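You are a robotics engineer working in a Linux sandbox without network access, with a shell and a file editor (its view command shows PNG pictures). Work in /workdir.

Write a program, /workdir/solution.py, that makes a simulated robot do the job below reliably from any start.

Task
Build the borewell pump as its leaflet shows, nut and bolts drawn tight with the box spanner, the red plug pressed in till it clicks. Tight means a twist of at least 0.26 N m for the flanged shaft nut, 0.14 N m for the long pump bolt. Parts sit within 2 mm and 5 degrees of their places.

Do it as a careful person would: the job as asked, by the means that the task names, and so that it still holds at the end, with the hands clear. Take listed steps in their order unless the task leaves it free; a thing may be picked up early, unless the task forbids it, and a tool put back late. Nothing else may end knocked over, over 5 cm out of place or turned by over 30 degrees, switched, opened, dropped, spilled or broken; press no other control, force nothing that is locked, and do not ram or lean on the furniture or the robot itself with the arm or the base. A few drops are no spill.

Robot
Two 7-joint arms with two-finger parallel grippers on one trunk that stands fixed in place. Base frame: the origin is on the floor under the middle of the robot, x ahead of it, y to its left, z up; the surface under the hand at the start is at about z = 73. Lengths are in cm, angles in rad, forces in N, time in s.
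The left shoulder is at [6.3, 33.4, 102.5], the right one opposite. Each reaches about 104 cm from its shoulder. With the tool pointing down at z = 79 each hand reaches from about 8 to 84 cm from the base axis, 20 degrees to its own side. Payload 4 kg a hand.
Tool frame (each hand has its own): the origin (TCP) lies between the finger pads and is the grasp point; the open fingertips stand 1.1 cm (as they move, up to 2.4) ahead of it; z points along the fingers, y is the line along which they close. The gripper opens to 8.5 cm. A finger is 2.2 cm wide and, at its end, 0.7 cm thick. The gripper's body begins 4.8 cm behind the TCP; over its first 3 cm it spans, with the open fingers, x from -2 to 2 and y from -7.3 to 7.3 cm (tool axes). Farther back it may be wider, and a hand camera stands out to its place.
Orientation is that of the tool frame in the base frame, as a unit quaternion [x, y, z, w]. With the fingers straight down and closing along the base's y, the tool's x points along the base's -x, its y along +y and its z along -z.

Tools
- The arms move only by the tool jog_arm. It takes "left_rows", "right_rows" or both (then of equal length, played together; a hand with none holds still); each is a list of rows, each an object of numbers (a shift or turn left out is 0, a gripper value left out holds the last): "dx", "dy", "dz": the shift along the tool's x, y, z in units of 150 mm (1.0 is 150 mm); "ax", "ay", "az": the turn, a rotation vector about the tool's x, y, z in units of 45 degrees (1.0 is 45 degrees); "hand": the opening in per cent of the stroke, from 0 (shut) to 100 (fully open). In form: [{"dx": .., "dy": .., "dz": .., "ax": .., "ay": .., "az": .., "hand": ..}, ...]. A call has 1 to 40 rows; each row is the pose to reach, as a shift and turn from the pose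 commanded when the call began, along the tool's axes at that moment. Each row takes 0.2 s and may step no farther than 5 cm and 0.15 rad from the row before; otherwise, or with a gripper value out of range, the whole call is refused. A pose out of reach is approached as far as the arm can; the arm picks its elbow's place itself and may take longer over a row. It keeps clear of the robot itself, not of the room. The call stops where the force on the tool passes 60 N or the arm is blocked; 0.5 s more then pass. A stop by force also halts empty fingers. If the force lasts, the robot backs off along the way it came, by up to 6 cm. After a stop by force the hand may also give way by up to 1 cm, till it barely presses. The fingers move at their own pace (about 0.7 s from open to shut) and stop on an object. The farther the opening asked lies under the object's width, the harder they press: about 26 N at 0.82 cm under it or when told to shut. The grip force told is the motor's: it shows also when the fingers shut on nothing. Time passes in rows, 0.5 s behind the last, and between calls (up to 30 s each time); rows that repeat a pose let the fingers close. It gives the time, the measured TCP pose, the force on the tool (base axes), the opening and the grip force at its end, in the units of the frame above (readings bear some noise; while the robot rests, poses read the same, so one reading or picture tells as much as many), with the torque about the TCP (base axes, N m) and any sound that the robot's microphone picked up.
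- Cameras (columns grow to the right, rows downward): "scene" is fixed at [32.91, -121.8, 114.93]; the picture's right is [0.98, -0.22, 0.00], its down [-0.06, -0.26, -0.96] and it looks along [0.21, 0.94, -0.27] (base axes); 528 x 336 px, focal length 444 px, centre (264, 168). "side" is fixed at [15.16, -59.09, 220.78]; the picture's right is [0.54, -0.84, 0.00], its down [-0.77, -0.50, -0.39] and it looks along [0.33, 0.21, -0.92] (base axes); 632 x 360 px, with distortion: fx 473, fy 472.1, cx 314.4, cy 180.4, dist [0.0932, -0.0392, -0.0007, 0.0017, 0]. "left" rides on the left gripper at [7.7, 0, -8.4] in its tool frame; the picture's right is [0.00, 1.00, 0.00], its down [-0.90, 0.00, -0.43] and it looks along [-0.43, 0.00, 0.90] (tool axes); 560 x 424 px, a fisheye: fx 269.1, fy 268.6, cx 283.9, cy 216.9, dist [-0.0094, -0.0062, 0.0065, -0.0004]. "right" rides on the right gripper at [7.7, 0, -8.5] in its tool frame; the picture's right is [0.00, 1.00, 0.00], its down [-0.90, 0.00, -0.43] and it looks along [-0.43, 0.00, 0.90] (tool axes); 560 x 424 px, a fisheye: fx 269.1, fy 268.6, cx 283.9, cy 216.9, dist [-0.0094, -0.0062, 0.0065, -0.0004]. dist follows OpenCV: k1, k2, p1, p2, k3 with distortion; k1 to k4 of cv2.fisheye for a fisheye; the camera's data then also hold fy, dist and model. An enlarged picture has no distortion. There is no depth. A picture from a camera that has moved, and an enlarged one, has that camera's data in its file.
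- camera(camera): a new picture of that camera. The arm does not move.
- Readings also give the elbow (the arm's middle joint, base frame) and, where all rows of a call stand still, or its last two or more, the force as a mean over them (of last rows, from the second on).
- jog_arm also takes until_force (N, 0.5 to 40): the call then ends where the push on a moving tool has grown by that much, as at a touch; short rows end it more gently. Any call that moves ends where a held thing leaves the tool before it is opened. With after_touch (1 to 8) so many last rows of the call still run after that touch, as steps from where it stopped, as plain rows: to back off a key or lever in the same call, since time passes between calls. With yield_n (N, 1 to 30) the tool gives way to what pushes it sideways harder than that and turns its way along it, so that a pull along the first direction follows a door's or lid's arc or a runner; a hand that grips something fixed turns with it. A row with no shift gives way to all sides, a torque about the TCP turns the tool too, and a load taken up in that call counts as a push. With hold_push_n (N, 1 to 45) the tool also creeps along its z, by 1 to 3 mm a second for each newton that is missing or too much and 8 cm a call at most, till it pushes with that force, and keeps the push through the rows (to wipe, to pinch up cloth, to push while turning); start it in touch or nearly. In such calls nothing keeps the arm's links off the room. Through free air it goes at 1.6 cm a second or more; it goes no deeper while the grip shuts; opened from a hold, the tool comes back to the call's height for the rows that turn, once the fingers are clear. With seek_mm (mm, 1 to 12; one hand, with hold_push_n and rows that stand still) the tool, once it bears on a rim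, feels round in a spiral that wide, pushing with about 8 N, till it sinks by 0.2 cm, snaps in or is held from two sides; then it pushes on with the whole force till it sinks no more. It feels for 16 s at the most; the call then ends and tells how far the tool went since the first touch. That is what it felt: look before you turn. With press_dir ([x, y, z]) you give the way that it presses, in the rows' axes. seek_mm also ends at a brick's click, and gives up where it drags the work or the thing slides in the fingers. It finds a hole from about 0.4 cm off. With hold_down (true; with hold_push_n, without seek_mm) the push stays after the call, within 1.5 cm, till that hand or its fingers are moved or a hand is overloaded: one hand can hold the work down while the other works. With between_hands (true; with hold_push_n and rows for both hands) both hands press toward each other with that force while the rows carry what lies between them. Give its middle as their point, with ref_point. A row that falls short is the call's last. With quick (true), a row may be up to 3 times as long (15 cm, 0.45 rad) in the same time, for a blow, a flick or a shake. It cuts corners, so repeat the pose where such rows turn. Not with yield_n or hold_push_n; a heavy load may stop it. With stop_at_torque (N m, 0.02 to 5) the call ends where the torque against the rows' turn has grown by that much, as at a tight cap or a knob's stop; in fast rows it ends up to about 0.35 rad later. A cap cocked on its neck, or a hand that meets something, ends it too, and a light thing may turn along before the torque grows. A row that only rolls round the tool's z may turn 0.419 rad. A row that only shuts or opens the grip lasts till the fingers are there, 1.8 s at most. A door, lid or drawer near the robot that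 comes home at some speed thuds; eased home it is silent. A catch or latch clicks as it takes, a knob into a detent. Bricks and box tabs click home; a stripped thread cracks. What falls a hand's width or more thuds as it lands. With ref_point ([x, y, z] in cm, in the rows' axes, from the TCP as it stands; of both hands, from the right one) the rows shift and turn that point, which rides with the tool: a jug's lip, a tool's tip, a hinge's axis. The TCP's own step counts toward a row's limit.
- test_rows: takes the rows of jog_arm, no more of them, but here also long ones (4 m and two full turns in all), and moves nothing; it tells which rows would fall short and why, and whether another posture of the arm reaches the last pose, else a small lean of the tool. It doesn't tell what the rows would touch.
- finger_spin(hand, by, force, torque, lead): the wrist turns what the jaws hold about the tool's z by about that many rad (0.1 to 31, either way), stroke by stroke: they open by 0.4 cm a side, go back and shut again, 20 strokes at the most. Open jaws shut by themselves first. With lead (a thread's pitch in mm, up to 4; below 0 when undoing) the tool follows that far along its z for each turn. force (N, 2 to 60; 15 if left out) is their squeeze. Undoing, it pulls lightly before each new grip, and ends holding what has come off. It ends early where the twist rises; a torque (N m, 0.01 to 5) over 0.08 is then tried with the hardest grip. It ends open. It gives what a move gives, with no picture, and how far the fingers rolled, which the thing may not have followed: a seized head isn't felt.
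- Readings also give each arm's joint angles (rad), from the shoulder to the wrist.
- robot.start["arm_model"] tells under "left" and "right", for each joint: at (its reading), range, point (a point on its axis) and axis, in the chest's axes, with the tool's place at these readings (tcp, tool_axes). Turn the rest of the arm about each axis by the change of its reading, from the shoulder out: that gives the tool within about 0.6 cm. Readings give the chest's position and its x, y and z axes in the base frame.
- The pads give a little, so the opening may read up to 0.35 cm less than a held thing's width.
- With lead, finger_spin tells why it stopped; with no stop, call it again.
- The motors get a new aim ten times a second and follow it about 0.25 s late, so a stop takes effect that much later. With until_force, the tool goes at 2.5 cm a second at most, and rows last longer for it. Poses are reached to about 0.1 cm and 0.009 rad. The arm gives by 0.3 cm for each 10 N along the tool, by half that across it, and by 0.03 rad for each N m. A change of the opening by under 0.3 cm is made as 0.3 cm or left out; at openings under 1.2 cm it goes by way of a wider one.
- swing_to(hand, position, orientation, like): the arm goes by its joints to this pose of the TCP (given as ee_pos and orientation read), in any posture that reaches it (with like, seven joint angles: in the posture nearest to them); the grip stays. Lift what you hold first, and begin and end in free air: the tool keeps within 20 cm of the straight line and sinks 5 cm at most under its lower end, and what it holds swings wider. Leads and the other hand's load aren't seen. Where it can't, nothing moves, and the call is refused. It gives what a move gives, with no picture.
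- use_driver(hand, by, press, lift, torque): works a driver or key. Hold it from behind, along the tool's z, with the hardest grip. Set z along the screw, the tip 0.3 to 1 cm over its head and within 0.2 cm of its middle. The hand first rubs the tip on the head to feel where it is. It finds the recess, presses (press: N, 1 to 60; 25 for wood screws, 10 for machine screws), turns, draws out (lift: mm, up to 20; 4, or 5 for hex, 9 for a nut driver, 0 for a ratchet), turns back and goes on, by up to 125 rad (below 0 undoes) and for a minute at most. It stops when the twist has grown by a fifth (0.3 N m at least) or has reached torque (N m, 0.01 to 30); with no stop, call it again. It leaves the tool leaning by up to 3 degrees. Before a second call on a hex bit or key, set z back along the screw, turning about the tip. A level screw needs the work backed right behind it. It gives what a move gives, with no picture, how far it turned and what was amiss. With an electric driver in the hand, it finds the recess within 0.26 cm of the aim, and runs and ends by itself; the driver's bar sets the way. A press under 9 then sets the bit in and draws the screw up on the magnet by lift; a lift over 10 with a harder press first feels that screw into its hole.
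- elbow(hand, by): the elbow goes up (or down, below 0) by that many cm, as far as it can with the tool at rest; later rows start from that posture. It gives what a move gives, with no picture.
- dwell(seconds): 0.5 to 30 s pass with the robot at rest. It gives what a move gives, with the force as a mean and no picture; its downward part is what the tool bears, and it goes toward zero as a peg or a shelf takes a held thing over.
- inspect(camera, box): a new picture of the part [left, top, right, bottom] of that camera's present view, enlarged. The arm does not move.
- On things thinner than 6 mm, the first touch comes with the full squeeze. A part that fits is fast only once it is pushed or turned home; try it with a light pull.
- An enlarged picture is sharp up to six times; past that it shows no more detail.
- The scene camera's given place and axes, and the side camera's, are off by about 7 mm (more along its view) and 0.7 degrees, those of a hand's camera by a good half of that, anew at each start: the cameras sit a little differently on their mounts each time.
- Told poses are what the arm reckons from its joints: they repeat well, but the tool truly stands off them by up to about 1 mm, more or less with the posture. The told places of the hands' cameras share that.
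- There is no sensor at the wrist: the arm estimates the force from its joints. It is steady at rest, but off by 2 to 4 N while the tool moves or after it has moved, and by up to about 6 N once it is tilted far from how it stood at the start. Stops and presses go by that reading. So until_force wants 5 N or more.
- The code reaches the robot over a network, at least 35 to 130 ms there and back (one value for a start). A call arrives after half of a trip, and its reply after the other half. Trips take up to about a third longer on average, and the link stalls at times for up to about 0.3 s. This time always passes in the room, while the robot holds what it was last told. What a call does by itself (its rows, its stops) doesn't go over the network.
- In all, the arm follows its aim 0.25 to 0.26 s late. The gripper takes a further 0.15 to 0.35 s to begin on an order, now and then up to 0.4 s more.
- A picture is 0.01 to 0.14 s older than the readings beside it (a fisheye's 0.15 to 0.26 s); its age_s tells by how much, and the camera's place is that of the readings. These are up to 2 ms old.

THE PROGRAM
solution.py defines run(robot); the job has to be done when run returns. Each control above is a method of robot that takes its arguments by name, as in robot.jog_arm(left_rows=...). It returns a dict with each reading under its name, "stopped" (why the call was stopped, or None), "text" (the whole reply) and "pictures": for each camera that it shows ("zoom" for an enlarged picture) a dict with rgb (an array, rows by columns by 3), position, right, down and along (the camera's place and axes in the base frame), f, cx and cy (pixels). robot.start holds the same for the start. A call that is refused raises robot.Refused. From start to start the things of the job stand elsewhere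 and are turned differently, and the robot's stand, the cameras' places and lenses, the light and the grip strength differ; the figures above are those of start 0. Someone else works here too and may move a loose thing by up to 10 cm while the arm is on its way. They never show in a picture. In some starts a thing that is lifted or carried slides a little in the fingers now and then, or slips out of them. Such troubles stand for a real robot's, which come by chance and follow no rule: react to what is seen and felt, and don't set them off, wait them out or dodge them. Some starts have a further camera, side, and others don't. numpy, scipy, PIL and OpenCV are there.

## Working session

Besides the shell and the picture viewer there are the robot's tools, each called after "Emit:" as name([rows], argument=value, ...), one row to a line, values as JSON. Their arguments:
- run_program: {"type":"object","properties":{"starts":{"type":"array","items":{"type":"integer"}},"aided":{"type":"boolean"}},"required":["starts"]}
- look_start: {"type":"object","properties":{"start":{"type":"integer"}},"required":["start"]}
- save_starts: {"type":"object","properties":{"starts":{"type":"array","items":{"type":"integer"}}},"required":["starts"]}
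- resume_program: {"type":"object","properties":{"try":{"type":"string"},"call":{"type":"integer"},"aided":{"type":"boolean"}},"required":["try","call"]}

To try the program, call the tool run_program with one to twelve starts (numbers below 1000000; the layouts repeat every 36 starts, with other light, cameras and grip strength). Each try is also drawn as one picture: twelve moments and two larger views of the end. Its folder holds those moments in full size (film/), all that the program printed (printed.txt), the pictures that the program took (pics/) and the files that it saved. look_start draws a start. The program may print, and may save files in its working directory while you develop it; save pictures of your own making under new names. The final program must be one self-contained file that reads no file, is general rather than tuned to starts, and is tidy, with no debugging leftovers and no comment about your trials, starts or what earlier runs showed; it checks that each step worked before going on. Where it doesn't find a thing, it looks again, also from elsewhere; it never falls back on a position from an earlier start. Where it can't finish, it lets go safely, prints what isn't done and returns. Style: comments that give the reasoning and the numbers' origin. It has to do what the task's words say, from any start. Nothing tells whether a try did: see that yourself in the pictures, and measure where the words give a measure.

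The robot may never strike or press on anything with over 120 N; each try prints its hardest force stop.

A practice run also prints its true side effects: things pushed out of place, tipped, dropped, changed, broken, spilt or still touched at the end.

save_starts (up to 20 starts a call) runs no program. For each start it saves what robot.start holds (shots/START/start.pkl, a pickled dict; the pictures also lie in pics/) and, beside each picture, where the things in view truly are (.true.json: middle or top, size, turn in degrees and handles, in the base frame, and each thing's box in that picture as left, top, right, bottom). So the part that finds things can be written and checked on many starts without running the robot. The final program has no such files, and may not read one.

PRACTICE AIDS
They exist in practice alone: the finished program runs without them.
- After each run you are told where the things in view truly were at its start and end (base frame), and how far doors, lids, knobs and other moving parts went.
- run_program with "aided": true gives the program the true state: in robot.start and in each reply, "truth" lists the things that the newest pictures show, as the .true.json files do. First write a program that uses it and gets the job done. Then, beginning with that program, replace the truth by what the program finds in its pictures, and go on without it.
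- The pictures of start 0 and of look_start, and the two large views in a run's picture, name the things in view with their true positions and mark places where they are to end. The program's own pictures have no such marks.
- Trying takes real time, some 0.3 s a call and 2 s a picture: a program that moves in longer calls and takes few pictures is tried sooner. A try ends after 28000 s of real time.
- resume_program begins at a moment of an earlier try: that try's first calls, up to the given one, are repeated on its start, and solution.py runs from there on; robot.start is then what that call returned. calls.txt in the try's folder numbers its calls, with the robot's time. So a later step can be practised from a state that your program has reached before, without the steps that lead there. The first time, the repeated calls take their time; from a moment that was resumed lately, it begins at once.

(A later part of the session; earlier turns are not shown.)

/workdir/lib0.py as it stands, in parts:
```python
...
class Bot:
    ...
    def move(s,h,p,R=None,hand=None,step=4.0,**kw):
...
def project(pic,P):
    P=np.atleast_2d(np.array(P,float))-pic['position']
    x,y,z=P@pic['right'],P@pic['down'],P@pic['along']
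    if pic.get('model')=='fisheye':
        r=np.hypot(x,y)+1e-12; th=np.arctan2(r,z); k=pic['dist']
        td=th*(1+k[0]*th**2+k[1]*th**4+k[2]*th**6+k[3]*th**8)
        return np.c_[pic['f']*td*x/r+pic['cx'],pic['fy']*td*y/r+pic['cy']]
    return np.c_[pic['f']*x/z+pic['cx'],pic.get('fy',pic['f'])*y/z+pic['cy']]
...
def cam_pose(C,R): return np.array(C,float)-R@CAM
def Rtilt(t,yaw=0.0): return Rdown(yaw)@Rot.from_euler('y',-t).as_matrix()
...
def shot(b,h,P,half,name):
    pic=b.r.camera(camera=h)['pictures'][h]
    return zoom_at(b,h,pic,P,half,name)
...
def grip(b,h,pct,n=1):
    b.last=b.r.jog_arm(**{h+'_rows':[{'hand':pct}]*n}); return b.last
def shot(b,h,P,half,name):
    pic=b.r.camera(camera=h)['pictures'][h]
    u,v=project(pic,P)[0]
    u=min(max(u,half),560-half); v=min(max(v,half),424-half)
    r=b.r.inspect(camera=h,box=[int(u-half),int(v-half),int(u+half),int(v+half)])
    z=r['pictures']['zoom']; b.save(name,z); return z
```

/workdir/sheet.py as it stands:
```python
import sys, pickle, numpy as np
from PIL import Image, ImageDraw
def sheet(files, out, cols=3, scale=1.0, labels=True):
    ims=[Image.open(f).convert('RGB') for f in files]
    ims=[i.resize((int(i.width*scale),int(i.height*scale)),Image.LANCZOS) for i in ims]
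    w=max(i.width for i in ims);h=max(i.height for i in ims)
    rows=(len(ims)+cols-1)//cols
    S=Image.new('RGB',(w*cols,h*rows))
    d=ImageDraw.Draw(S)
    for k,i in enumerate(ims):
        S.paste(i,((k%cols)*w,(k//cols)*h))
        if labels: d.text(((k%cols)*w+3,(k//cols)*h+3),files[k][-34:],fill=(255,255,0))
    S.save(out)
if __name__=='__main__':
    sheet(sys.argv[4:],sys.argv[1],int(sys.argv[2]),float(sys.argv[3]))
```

View /workdir/v/a.png

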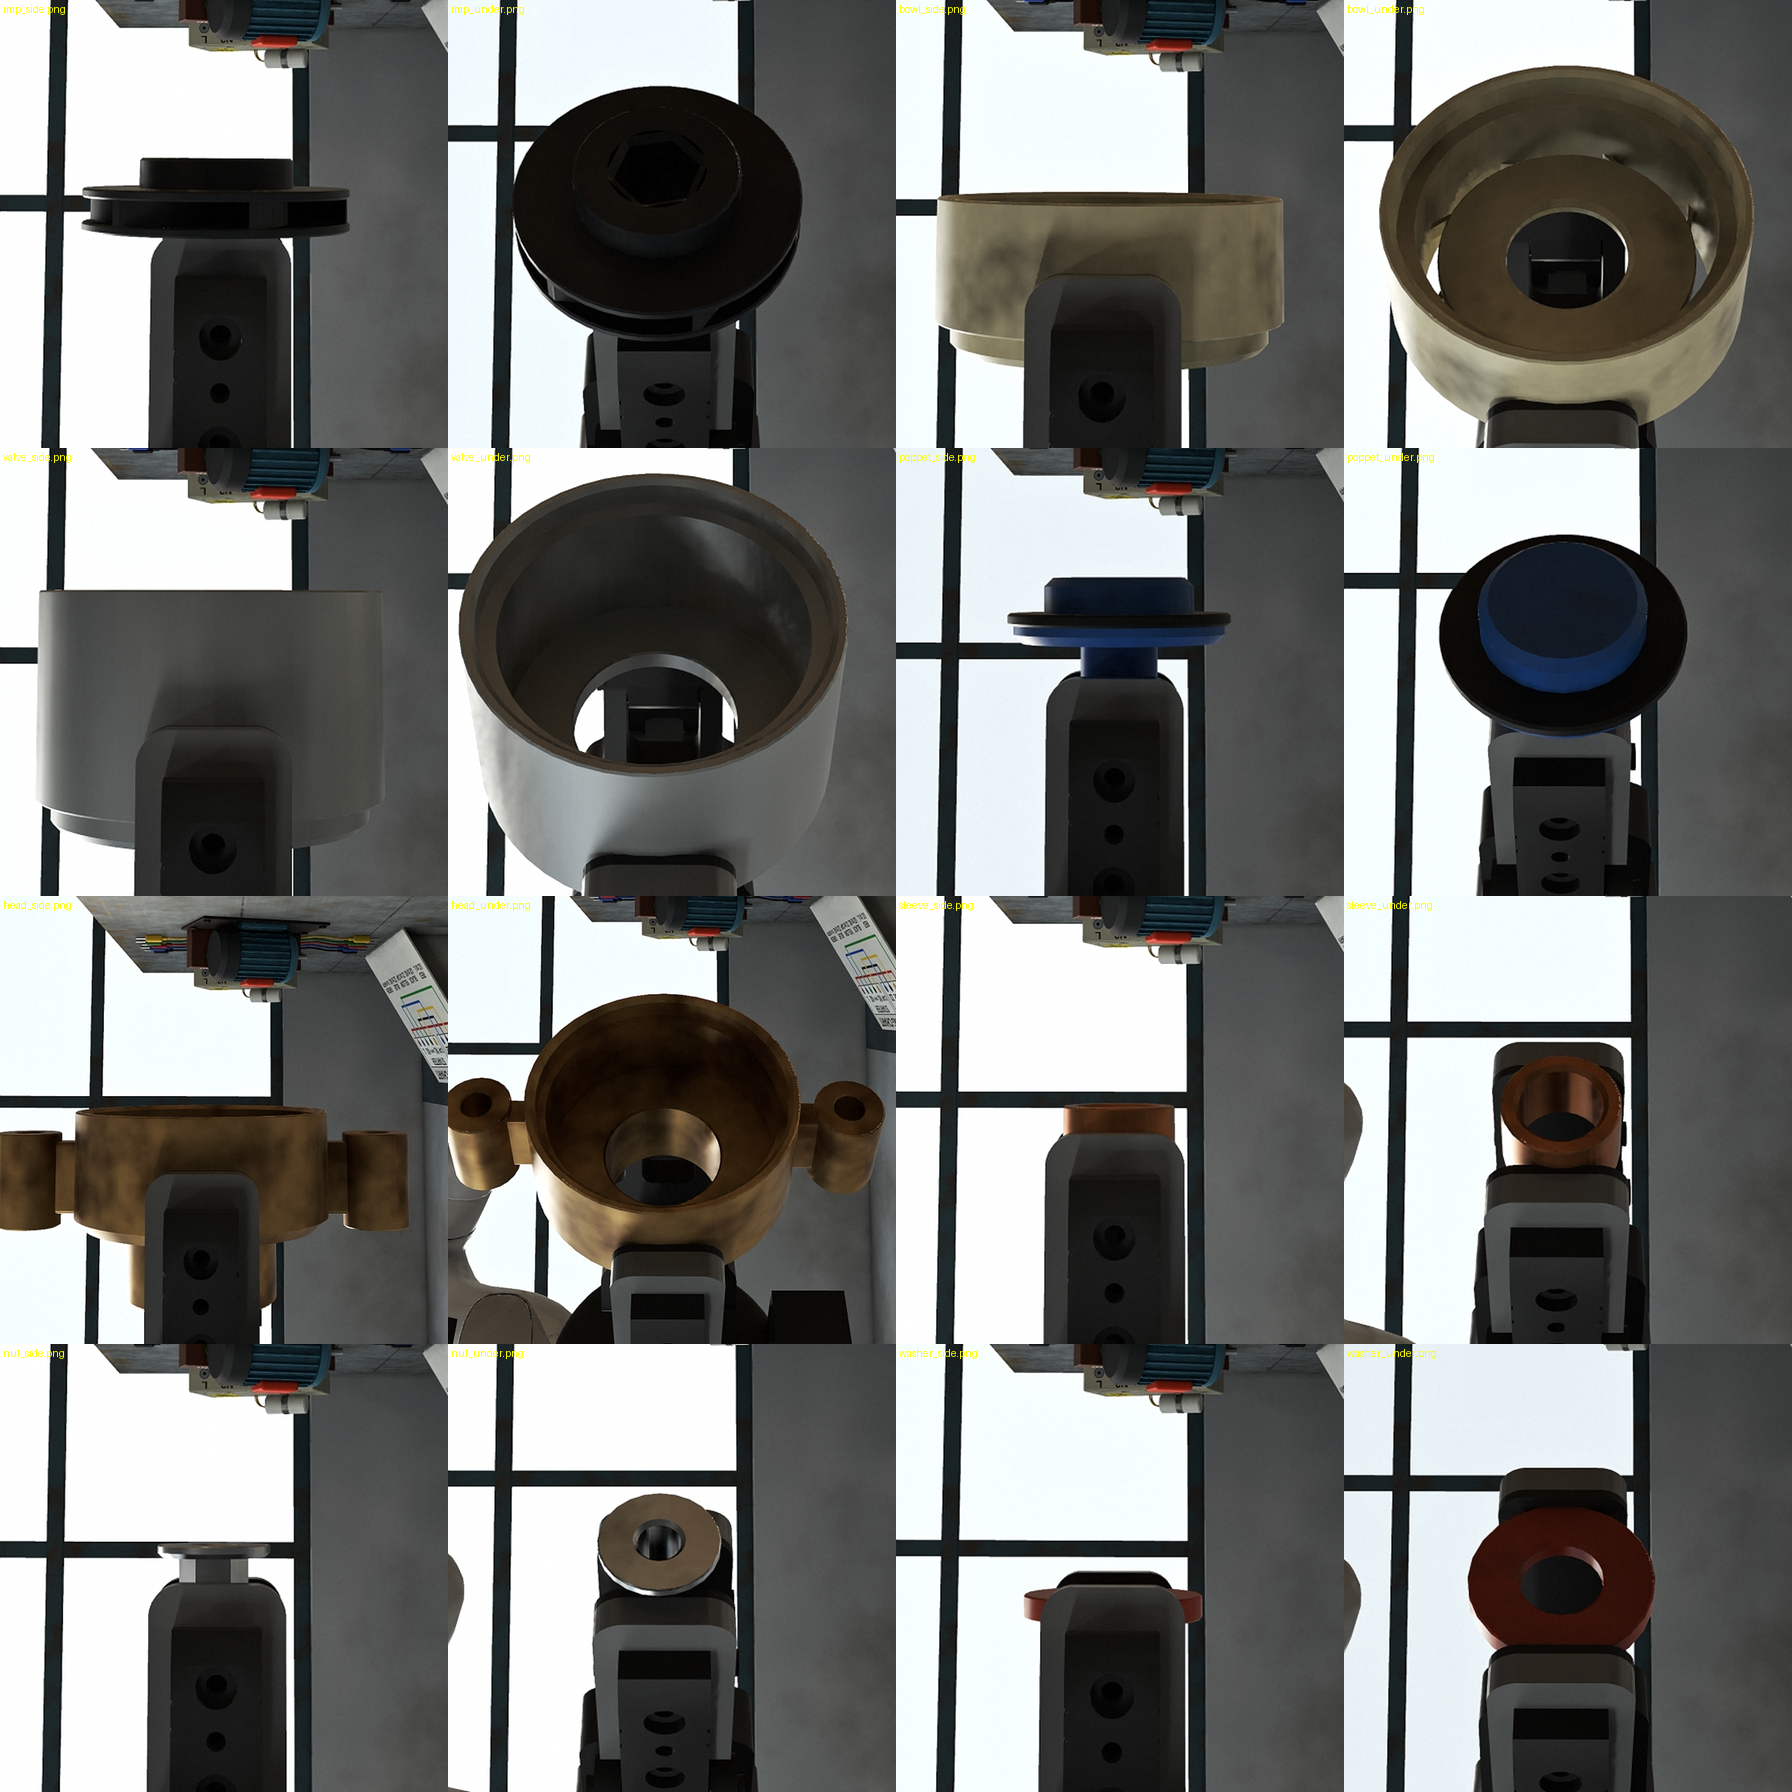

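View /workdir/v/b.png

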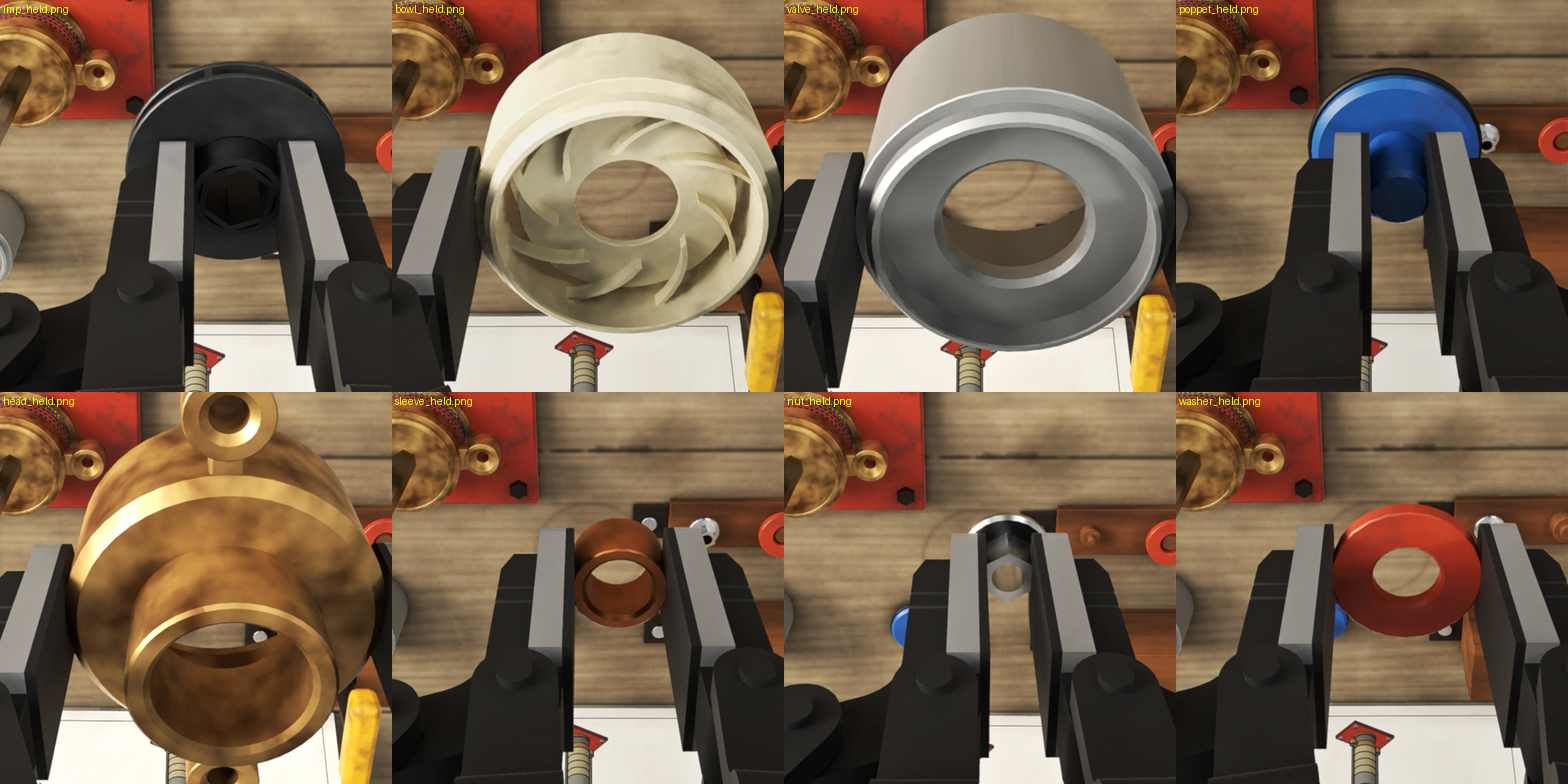

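```bash
cd /workdir; cat > rect.py <<'E'
import numpy as np, cv2, pickle
from lib0 import project
def rect(pic,O,U,V,ur,vr,s=100,grid=True,gain=1.0,step=0.5):
    "plane O+u U+v V ; v up"
    u=np.arange(ur[0],ur[1],1/s); v=np.arange(vr[1],vr[0],-1/s)
    P=np.array(O,float)+u[None,:,None]*np.array(U,float)+v[:,None,None]*np.array(V,float)
    uv=project(pic,P.reshape(-1,3)).reshape(len(v),len(u),2).astype(np.float32)
    im=cv2.remap(pic['rgb'],uv[...,0]-0.5,uv[...,1]-0.5,cv2.INTER_CUBIC)
    if gain!=1: im=(255*(im/255.)**(1/gain)).astype(np.uint8)
    if grid:
        o=im.copy()
        for g in np.arange(np.ceil(ur[0]/step)*step,ur[1],step):
            x=int(round((g-ur[0])*s)); cv2.line(o,(x,0),(x,len(v)),(0,255,255),1)
        for g in np.arange(np.ceil(vr[0]/step)*step,vr[1],step):
            y=int(round((vr[1]-g)*s)); cv2.line(o,(0,y),(len(u),y),(0,255,255),1)
        im=cv2.addWeighted(im,0.7,o,0.3,0)
        for g in np.arange(np.ceil(ur[0]/step/2)*step*2,ur[1],step*2):
            cv2.putText(im,'%g'%g,(int((g-ur[0])*s)+2,10),0,0.35,(255,0,255),1)
        for g in np.arange(np.ceil(vr[0]/step/2)*step*2,vr[1],step*2):
            cv2.putText(im,'%g'%g,(2,int((vr[1]-g)*s)-2),0,0.35,(255,0,255),1)
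    return im
def L(f): return pickle.load(open(f+'.pkl','rb'))
def tile(ims,cols,out):
    h=max(i.shape[0] for i in ims); w=max(i.shape[1] for i in ims); R=(len(ims)+cols-1)//cols
    S=np.zeros((h*R,w*cols,3),np.uint8)
    for k,i in enumerate(ims): S[(k//cols)*h:(k//cols)*h+i.shape[0],(k%cols)*w:(k%cols)*w+i.shape[1]]=i
    cv2.imwrite(out,S[...,::-1])
E
python3 - <<'E'
from rect import *
d='runs/006_start3/'
ims=[rect(L(d+n+'_side'),[50,-20,96],[1,0,0],[0,0,1],(-4,4),(-1,4.2),gain=2.2) for n in ('imp','bowl','valve','poppet','head','nut')]
d='runs/005_start3/'
ims+=[rect(L(d+'base_side2'),[58,-30,73],[1,0,0],[0,0,1],(-4,4),(0.5,5.7),gain=1.3)]
ims+=[rect(L(d+'shaft_side'),[58,-30,73],[1,0,0],[0,0,1],(-4,4),(12,17.2),gain=1.3)]
tile(ims,2,'v/a.png')
E
```

```text
(no output)
```

View /workdir/v/a.png

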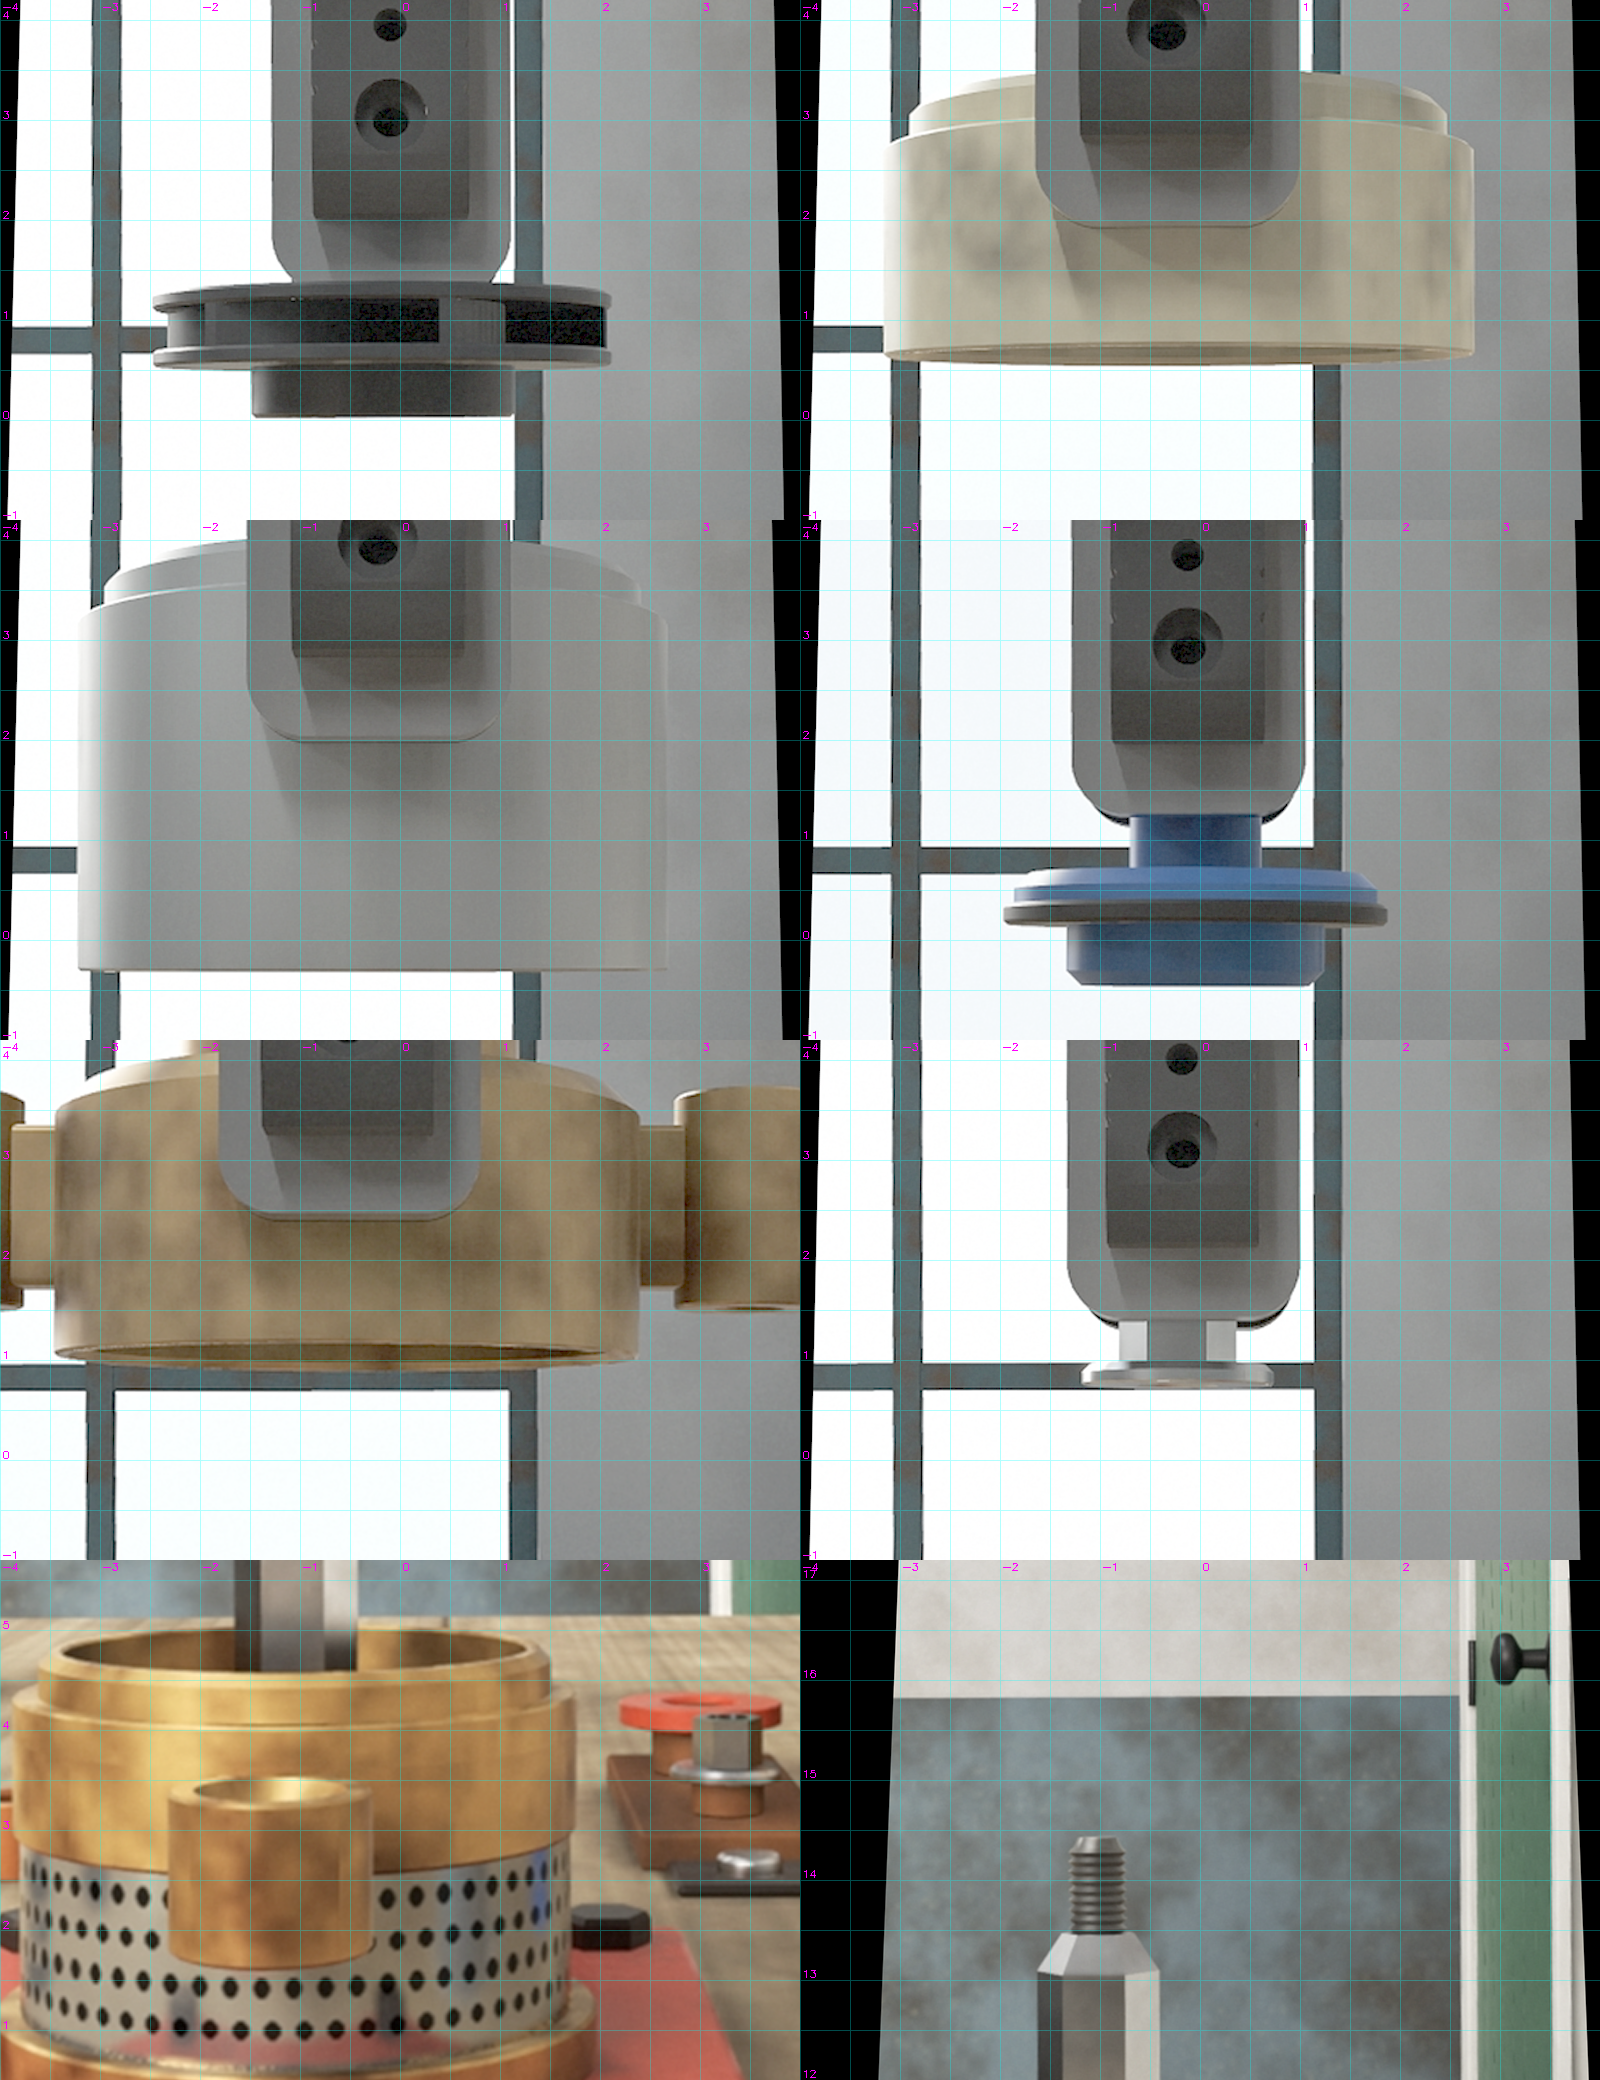

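```bash
cd /workdir; cat >> lib0.py <<'E'
def Q(R): return list(Rot.from_matrix(R).as_quat())
def RH(psi,t):
    c,s,C,S=math.cos(psi),math.sin(psi),math.cos(t),math.sin(t)
    return np.array([[C*c,s,S*c],[C*s,-c,S*s],[S,0,-C]])
def swing(b,h,p,R,like=None):
    kw={} if like is None else {'like':[float(v) for v in like]}
    b.last=b.r.swing_to(hand=h,position=[float(v) for v in p],orientation=Q(R),**kw); return b.last
def J(b,h,msg=''):
    r=b.last; print(msg,r['time_s'],r[h+'_ee_pos'],r[h+'_joint angles'],r[h+'_elbow'],r['stopped'],r.get(h+" joints allow a turn about the tool's z of"))
E
cat > ex1.py <<'E'
def run(robot):
    b=Bot(robot)
    b.move('left',[45,30,112])
    h='right'; t=math.radians(25.5)
    swing(b,h,[55,-30,100],RH(0,t),[0,0.3,0,1.8,0,0.8,0]); J(b,h,'swing')
    B=np.array([57,-30,73.])
    for k,(psi,tt,d) in enumerate([(0,25.5,(0,0,30)),(60,25.5,(0,0,30)),(-60,25.5,(0,0,30)),(0,0,(8,0,30)),(90,0,(0,8,30)),(-90,0,(0,-8,30)),(0,45,(-6,0,28)),(0,25.5,(2,0,22))]):
        R=RH(math.radians(psi),math.radians(tt))
        b.move(h,cam_pose(B+d,R),R); J(b,h,'cal%d'%k)
        shot(b,h,B+[0,0,6],90 if k<7 else 60,'cal%d'%k)
    R=RH(0.3,t)
    b.move(h,[55,-25,100],R)
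    for k,(C,P,half) in enumerate([((66,-12,106),(64,-11,74),60),((72,-9,107),(72,-7,80),90),((68,-3,107),(72,-3,84),90),((66,-30,115),(82,-30,85),210)]):
        b.move(h,cam_pose(C,R),R); J(b,h,'rack%d'%k)
        shot(b,h,P,half,'rack%d'%k)
    # spanner
    R=RH(0,math.radians(12))
    grip(b,h,50)
    b.move(h,[66,-10.5,100],R)
    G=np.array([72,-10.3,82.5])
    b.move(h,G-2.4*R[:,2]+[0,0,6],R); J(b,h,'over spanner')
    shot(b,h,G,90,'sp_over')
    b.move(h,[60,-15,100],R)
    # gripper from the left hand
    RL=Rtilt(1.0,-np.pi/2)
    b.move(h,[50,-25,95],RH(0,0))
    swing(b,'left',[50,8,104],RL)
    b.move('left',cam_pose([50,15,103],RL),RL)
    for n,psi,w in (('a',0,100),('b',90,100),('c',90,15),('d',-90,60)):
        b.move(h,[50,-25,95],RH(math.radians(psi),0),hand=w); grip(b,h,w); J(b,h,n)
        shot(b,'left',[50,-25,106],110,'g'+n)
    b.move(h,[50,-25,95],RH(0,0),hand=100)
    for w in (100,80,68,53,35,22,12,0):
        r=grip(b,h,w); print(w,r['right_gripper_width'])
        shot(b,'left',[50,-25,95],45,'tip%d'%w)
        shot(b,'right',[50,-25,95],130,'own%d'%w)
E
cat lib0.py ex1.py > solution.py
```

```text
(no output)
```

Emit:
run_program(starts=[3])

```text
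start 3: the program ran to its end; ended at 97 s after 105 calls; force stops 0; side effects: none; picture: runs/007_start3/film.png
truly, at the start (base frame, cm): fibre thrust washer middle [63.7, -8.8, 74.7], turned -90.0 degrees; black stage impeller middle [39.5, -33.9, 74.0], turned -161.0 degrees; cream diffuser bowl middle [33.8, -52.5, 74.2], turned 55.0 degrees; black stage impeller middle [45.3, 8.7, 74.0], turned -5.0 degrees; cream diffuser bowl middle [62.9, -46.7, 74.2], turned -102.0 degrees; black stage impeller middle [48.0, -25.2, 74.0], turned -23.0 degrees; cream diffuser bowl middle [42.9, -42.7, 74.2], turned -33.0 degrees; black stage impeller middle [53.3, -5.1, 74.0], turned 174.0 degrees; cream diffuser bowl middle [47.1, -65.3, 74.2], turned -49.0 degrees; bronze shaft sleeve middle [52.2, -15.2, 73.6], turned -99.0 degrees; grey valve body middle [70.0, -35.0, 74.9], turned -175.0 degrees; blue valve poppet middle [70.8, -24.1, 74.3], turned -152.0 degrees; brass discharge head middle [62.3, -72.6, 75.1], turned -27.0 degrees; flanged shaft nut middle [63.7, -13.5, 74.7], turned -90.0 degrees; long pump bolt middle [71.8, -0.5, 81.7], turned -90.0 degrees; long pump bolt middle [72.2, -4.6, 81.7], turned -90.0 degrees
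truly, at the end (base frame, cm): fibre thrust washer middle [63.7, -8.8, 74.7], turned -90.0 degrees; black stage impeller middle [39.5, -33.9, 74.0], turned -161.0 degrees; cream diffuser bowl middle [33.8, -52.5, 74.2], turned 55.0 degrees; black stage impeller middle [45.3, 8.7, 74.0], turned -5.0 degrees; cream diffuser bowl middle [62.9, -46.7, 74.2], turned -102.0 degrees; black stage impeller middle [48.0, -25.2, 74.0], turned -23.0 degrees; cream diffuser bowl middle [42.9, -42.7, 74.2], turned -33.0 degrees; black stage impeller middle [53.3, -5.1, 74.0], turned 174.0 degrees; cream diffuser bowl middle [47.1, -65.3, 74.2], turned -49.0 degrees; bronze shaft sleeve middle [52.2, -15.2, 73.6], turned -99.0 degrees; grey valve body middle [70.0, -35.0, 74.9], turned -175.0 degrees; blue valve poppet middle [70.8, -24.1, 74.3], turned -152.0 degrees; brass discharge head middle [62.3, -72.6, 75.1], turned -27.0 degrees; flanged shaft nut middle [63.7, -13.5, 74.7], turned -90.0 degrees; long pump bolt middle [71.8, -0.5, 81.7], turned -90.0 degrees; long pump bolt middle [72.2, -4.6, 81.7], turned -90.0 degrees
swing 11.3 [54.97, -29.97, 100.04] [-0.054, 0.211, -0.164, 1.885, 0.134, 0.607, -0.19] [14.69, -34.0, 143.61] None None
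cal0 12.4 [53.72, -29.98, 91.97] [0.005, 0.312, -0.098, 2.066, 0.22, 0.326, -0.284] [18.79, -33.51, 142.49] None [4.189, -4.189]
cal1 15.1 [55.4, -32.9, 92.07] [-0.878, 0.716, -0.991, 1.735, 0.255, 0.768, 0.962] [22.7, -54.49, 134.59] None [4.887, -2.793]
cal2 19.2 [55.27, -27.14, 91.91] [0.85, 0.595, 0.707, 1.716, 0.082, 0.829, -1.354] [22.32, -15.51, 137.12] None [2.618, -5.061]
cal3 22.0 [57.32, -30.04, 94.48] [0.161, 0.569, 0.18, 1.415, -0.11, 1.171, 0.035] [28.6, -29.9, 137.9] None [3.84, -3.84]
cal4 25.4 [57.0, -29.61, 94.57] [-0.066, 0.572, -0.216, 1.422, 0.127, 1.159, 1.401] [28.6, -35.11, 137.88] None [5.411, -2.269]
cal5 31.0 [57.07, -30.31, 94.5] [0.386, 0.595, 0.56, 1.445, -0.326, 1.192, -1.353] [28.29, -24.6, 137.1] None [2.269, -5.411]
cal6 34.5 [51.51, -29.97, 89.6] [0.735, 0.45, 0.808, 2.515, 0.461, -0.56, -0.611] [20.4, -21.0, 140.1] None [4.538, -4.887]
cal7 36.5 [55.72, -30.02, 83.94] [-0.056, 0.527, -0.18, 2.091, 0.963, 0.152, -1.011] [26.99, -34.72, 138.92] None [4.189, -4.363]
rack0 40.0 [62.87, -12.9, 94.94] [-0.108, 0.62, -0.731, 1.6, 0.728, 0.71, -0.611] [29.9, -36.29, 136.99] None [3.84, -4.014]
rack1 41.3 [68.77, -10.02, 96.03] [-0.009, 0.737, -0.703, 1.335, 0.721, 0.846, -0.548] [34.01, -33.89, 133.92] None [3.665, -3.84]
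rack2 42.8 [64.9, -3.93, 96.12] [0.12, 0.707, -0.684, 1.381, 0.759, 0.845, -0.703] [32.9, -30.42, 134.7] None [3.491, -4.014]
rack3 45.3 [62.78, -31.01, 103.92] [-0.675, 0.525, -0.991, 1.534, 0.48, 0.874, -0.075] [21.6, -46.59, 139.18] None [3.491, -3.665]
over spanner 50.0 [71.5, -10.3, 90.88] [0.133, 0.976, -0.642, 0.906, 0.656, 1.227, -0.665] [40.38, -29.1, 126.42] None [2.967, -3.84]
a 68.7 [49.95, -25.01, 95.09] [-0.347, 0.545, -0.808, 1.632, 0.422, 1.145, -0.565] [25.89, -41.0, 138.7] None [4.014, -4.363]
b 72.8 [50.02, -25.0, 94.92] [-0.515, 0.731, -1.208, 1.623, 0.707, 1.29, 0.752] [29.59, -47.41, 134.2] None [5.585, -2.793]
c 75.1 [50.02, -25.01, 95.08] [-0.517, 0.73, -1.21, 1.621, 0.707, 1.293, 0.761] [29.61, -47.49, 134.2] None [5.585, -2.793]
d 81.2 [49.87, -24.91, 94.92] [-0.433, 1.381, -2.068, 1.63, 1.326, 2.047, 3.061] [42.82, -51.6, 111.01] None [6.283, 0.0]
100 8.53
80 6.8
68 5.8
53 4.51
35 3.0
22 1.91
12 1.01
0 0.0
```

```bash
cd /workdir; d=runs/007_start3; python3 sheet.py v/a.png 4 0.8 $d/cal0.png $d/cal1.png $d/cal4.png $d/cal7.png $d/rack0.png $d/rack1.png $d/rack2.png $d/rack3.png $d/sp_over.png $d/own100.png $d/own53.png $d/own12.png
python3 - <<'E'
from rect import *
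d='runs/007_start3/'
ims=[rect(L(d+'g'+n),[50,-25,95],[1,0,0],[0,0,1],(-12,15),(-4,26),s=22,gain=2.2,step=1) for n in 'abc']
ims+=[rect(L(d+'tip%d'%n),[50,-25+w/2+0.7,95],[1,0,0],[0,0,1],(-3,3),(-3,3),s=99,gain=2.2) for n,w in ((100,8.5),(53,4.5),(0,0))]
tile(ims,3,'v/b.png')
E
```

```text
(no output)
```

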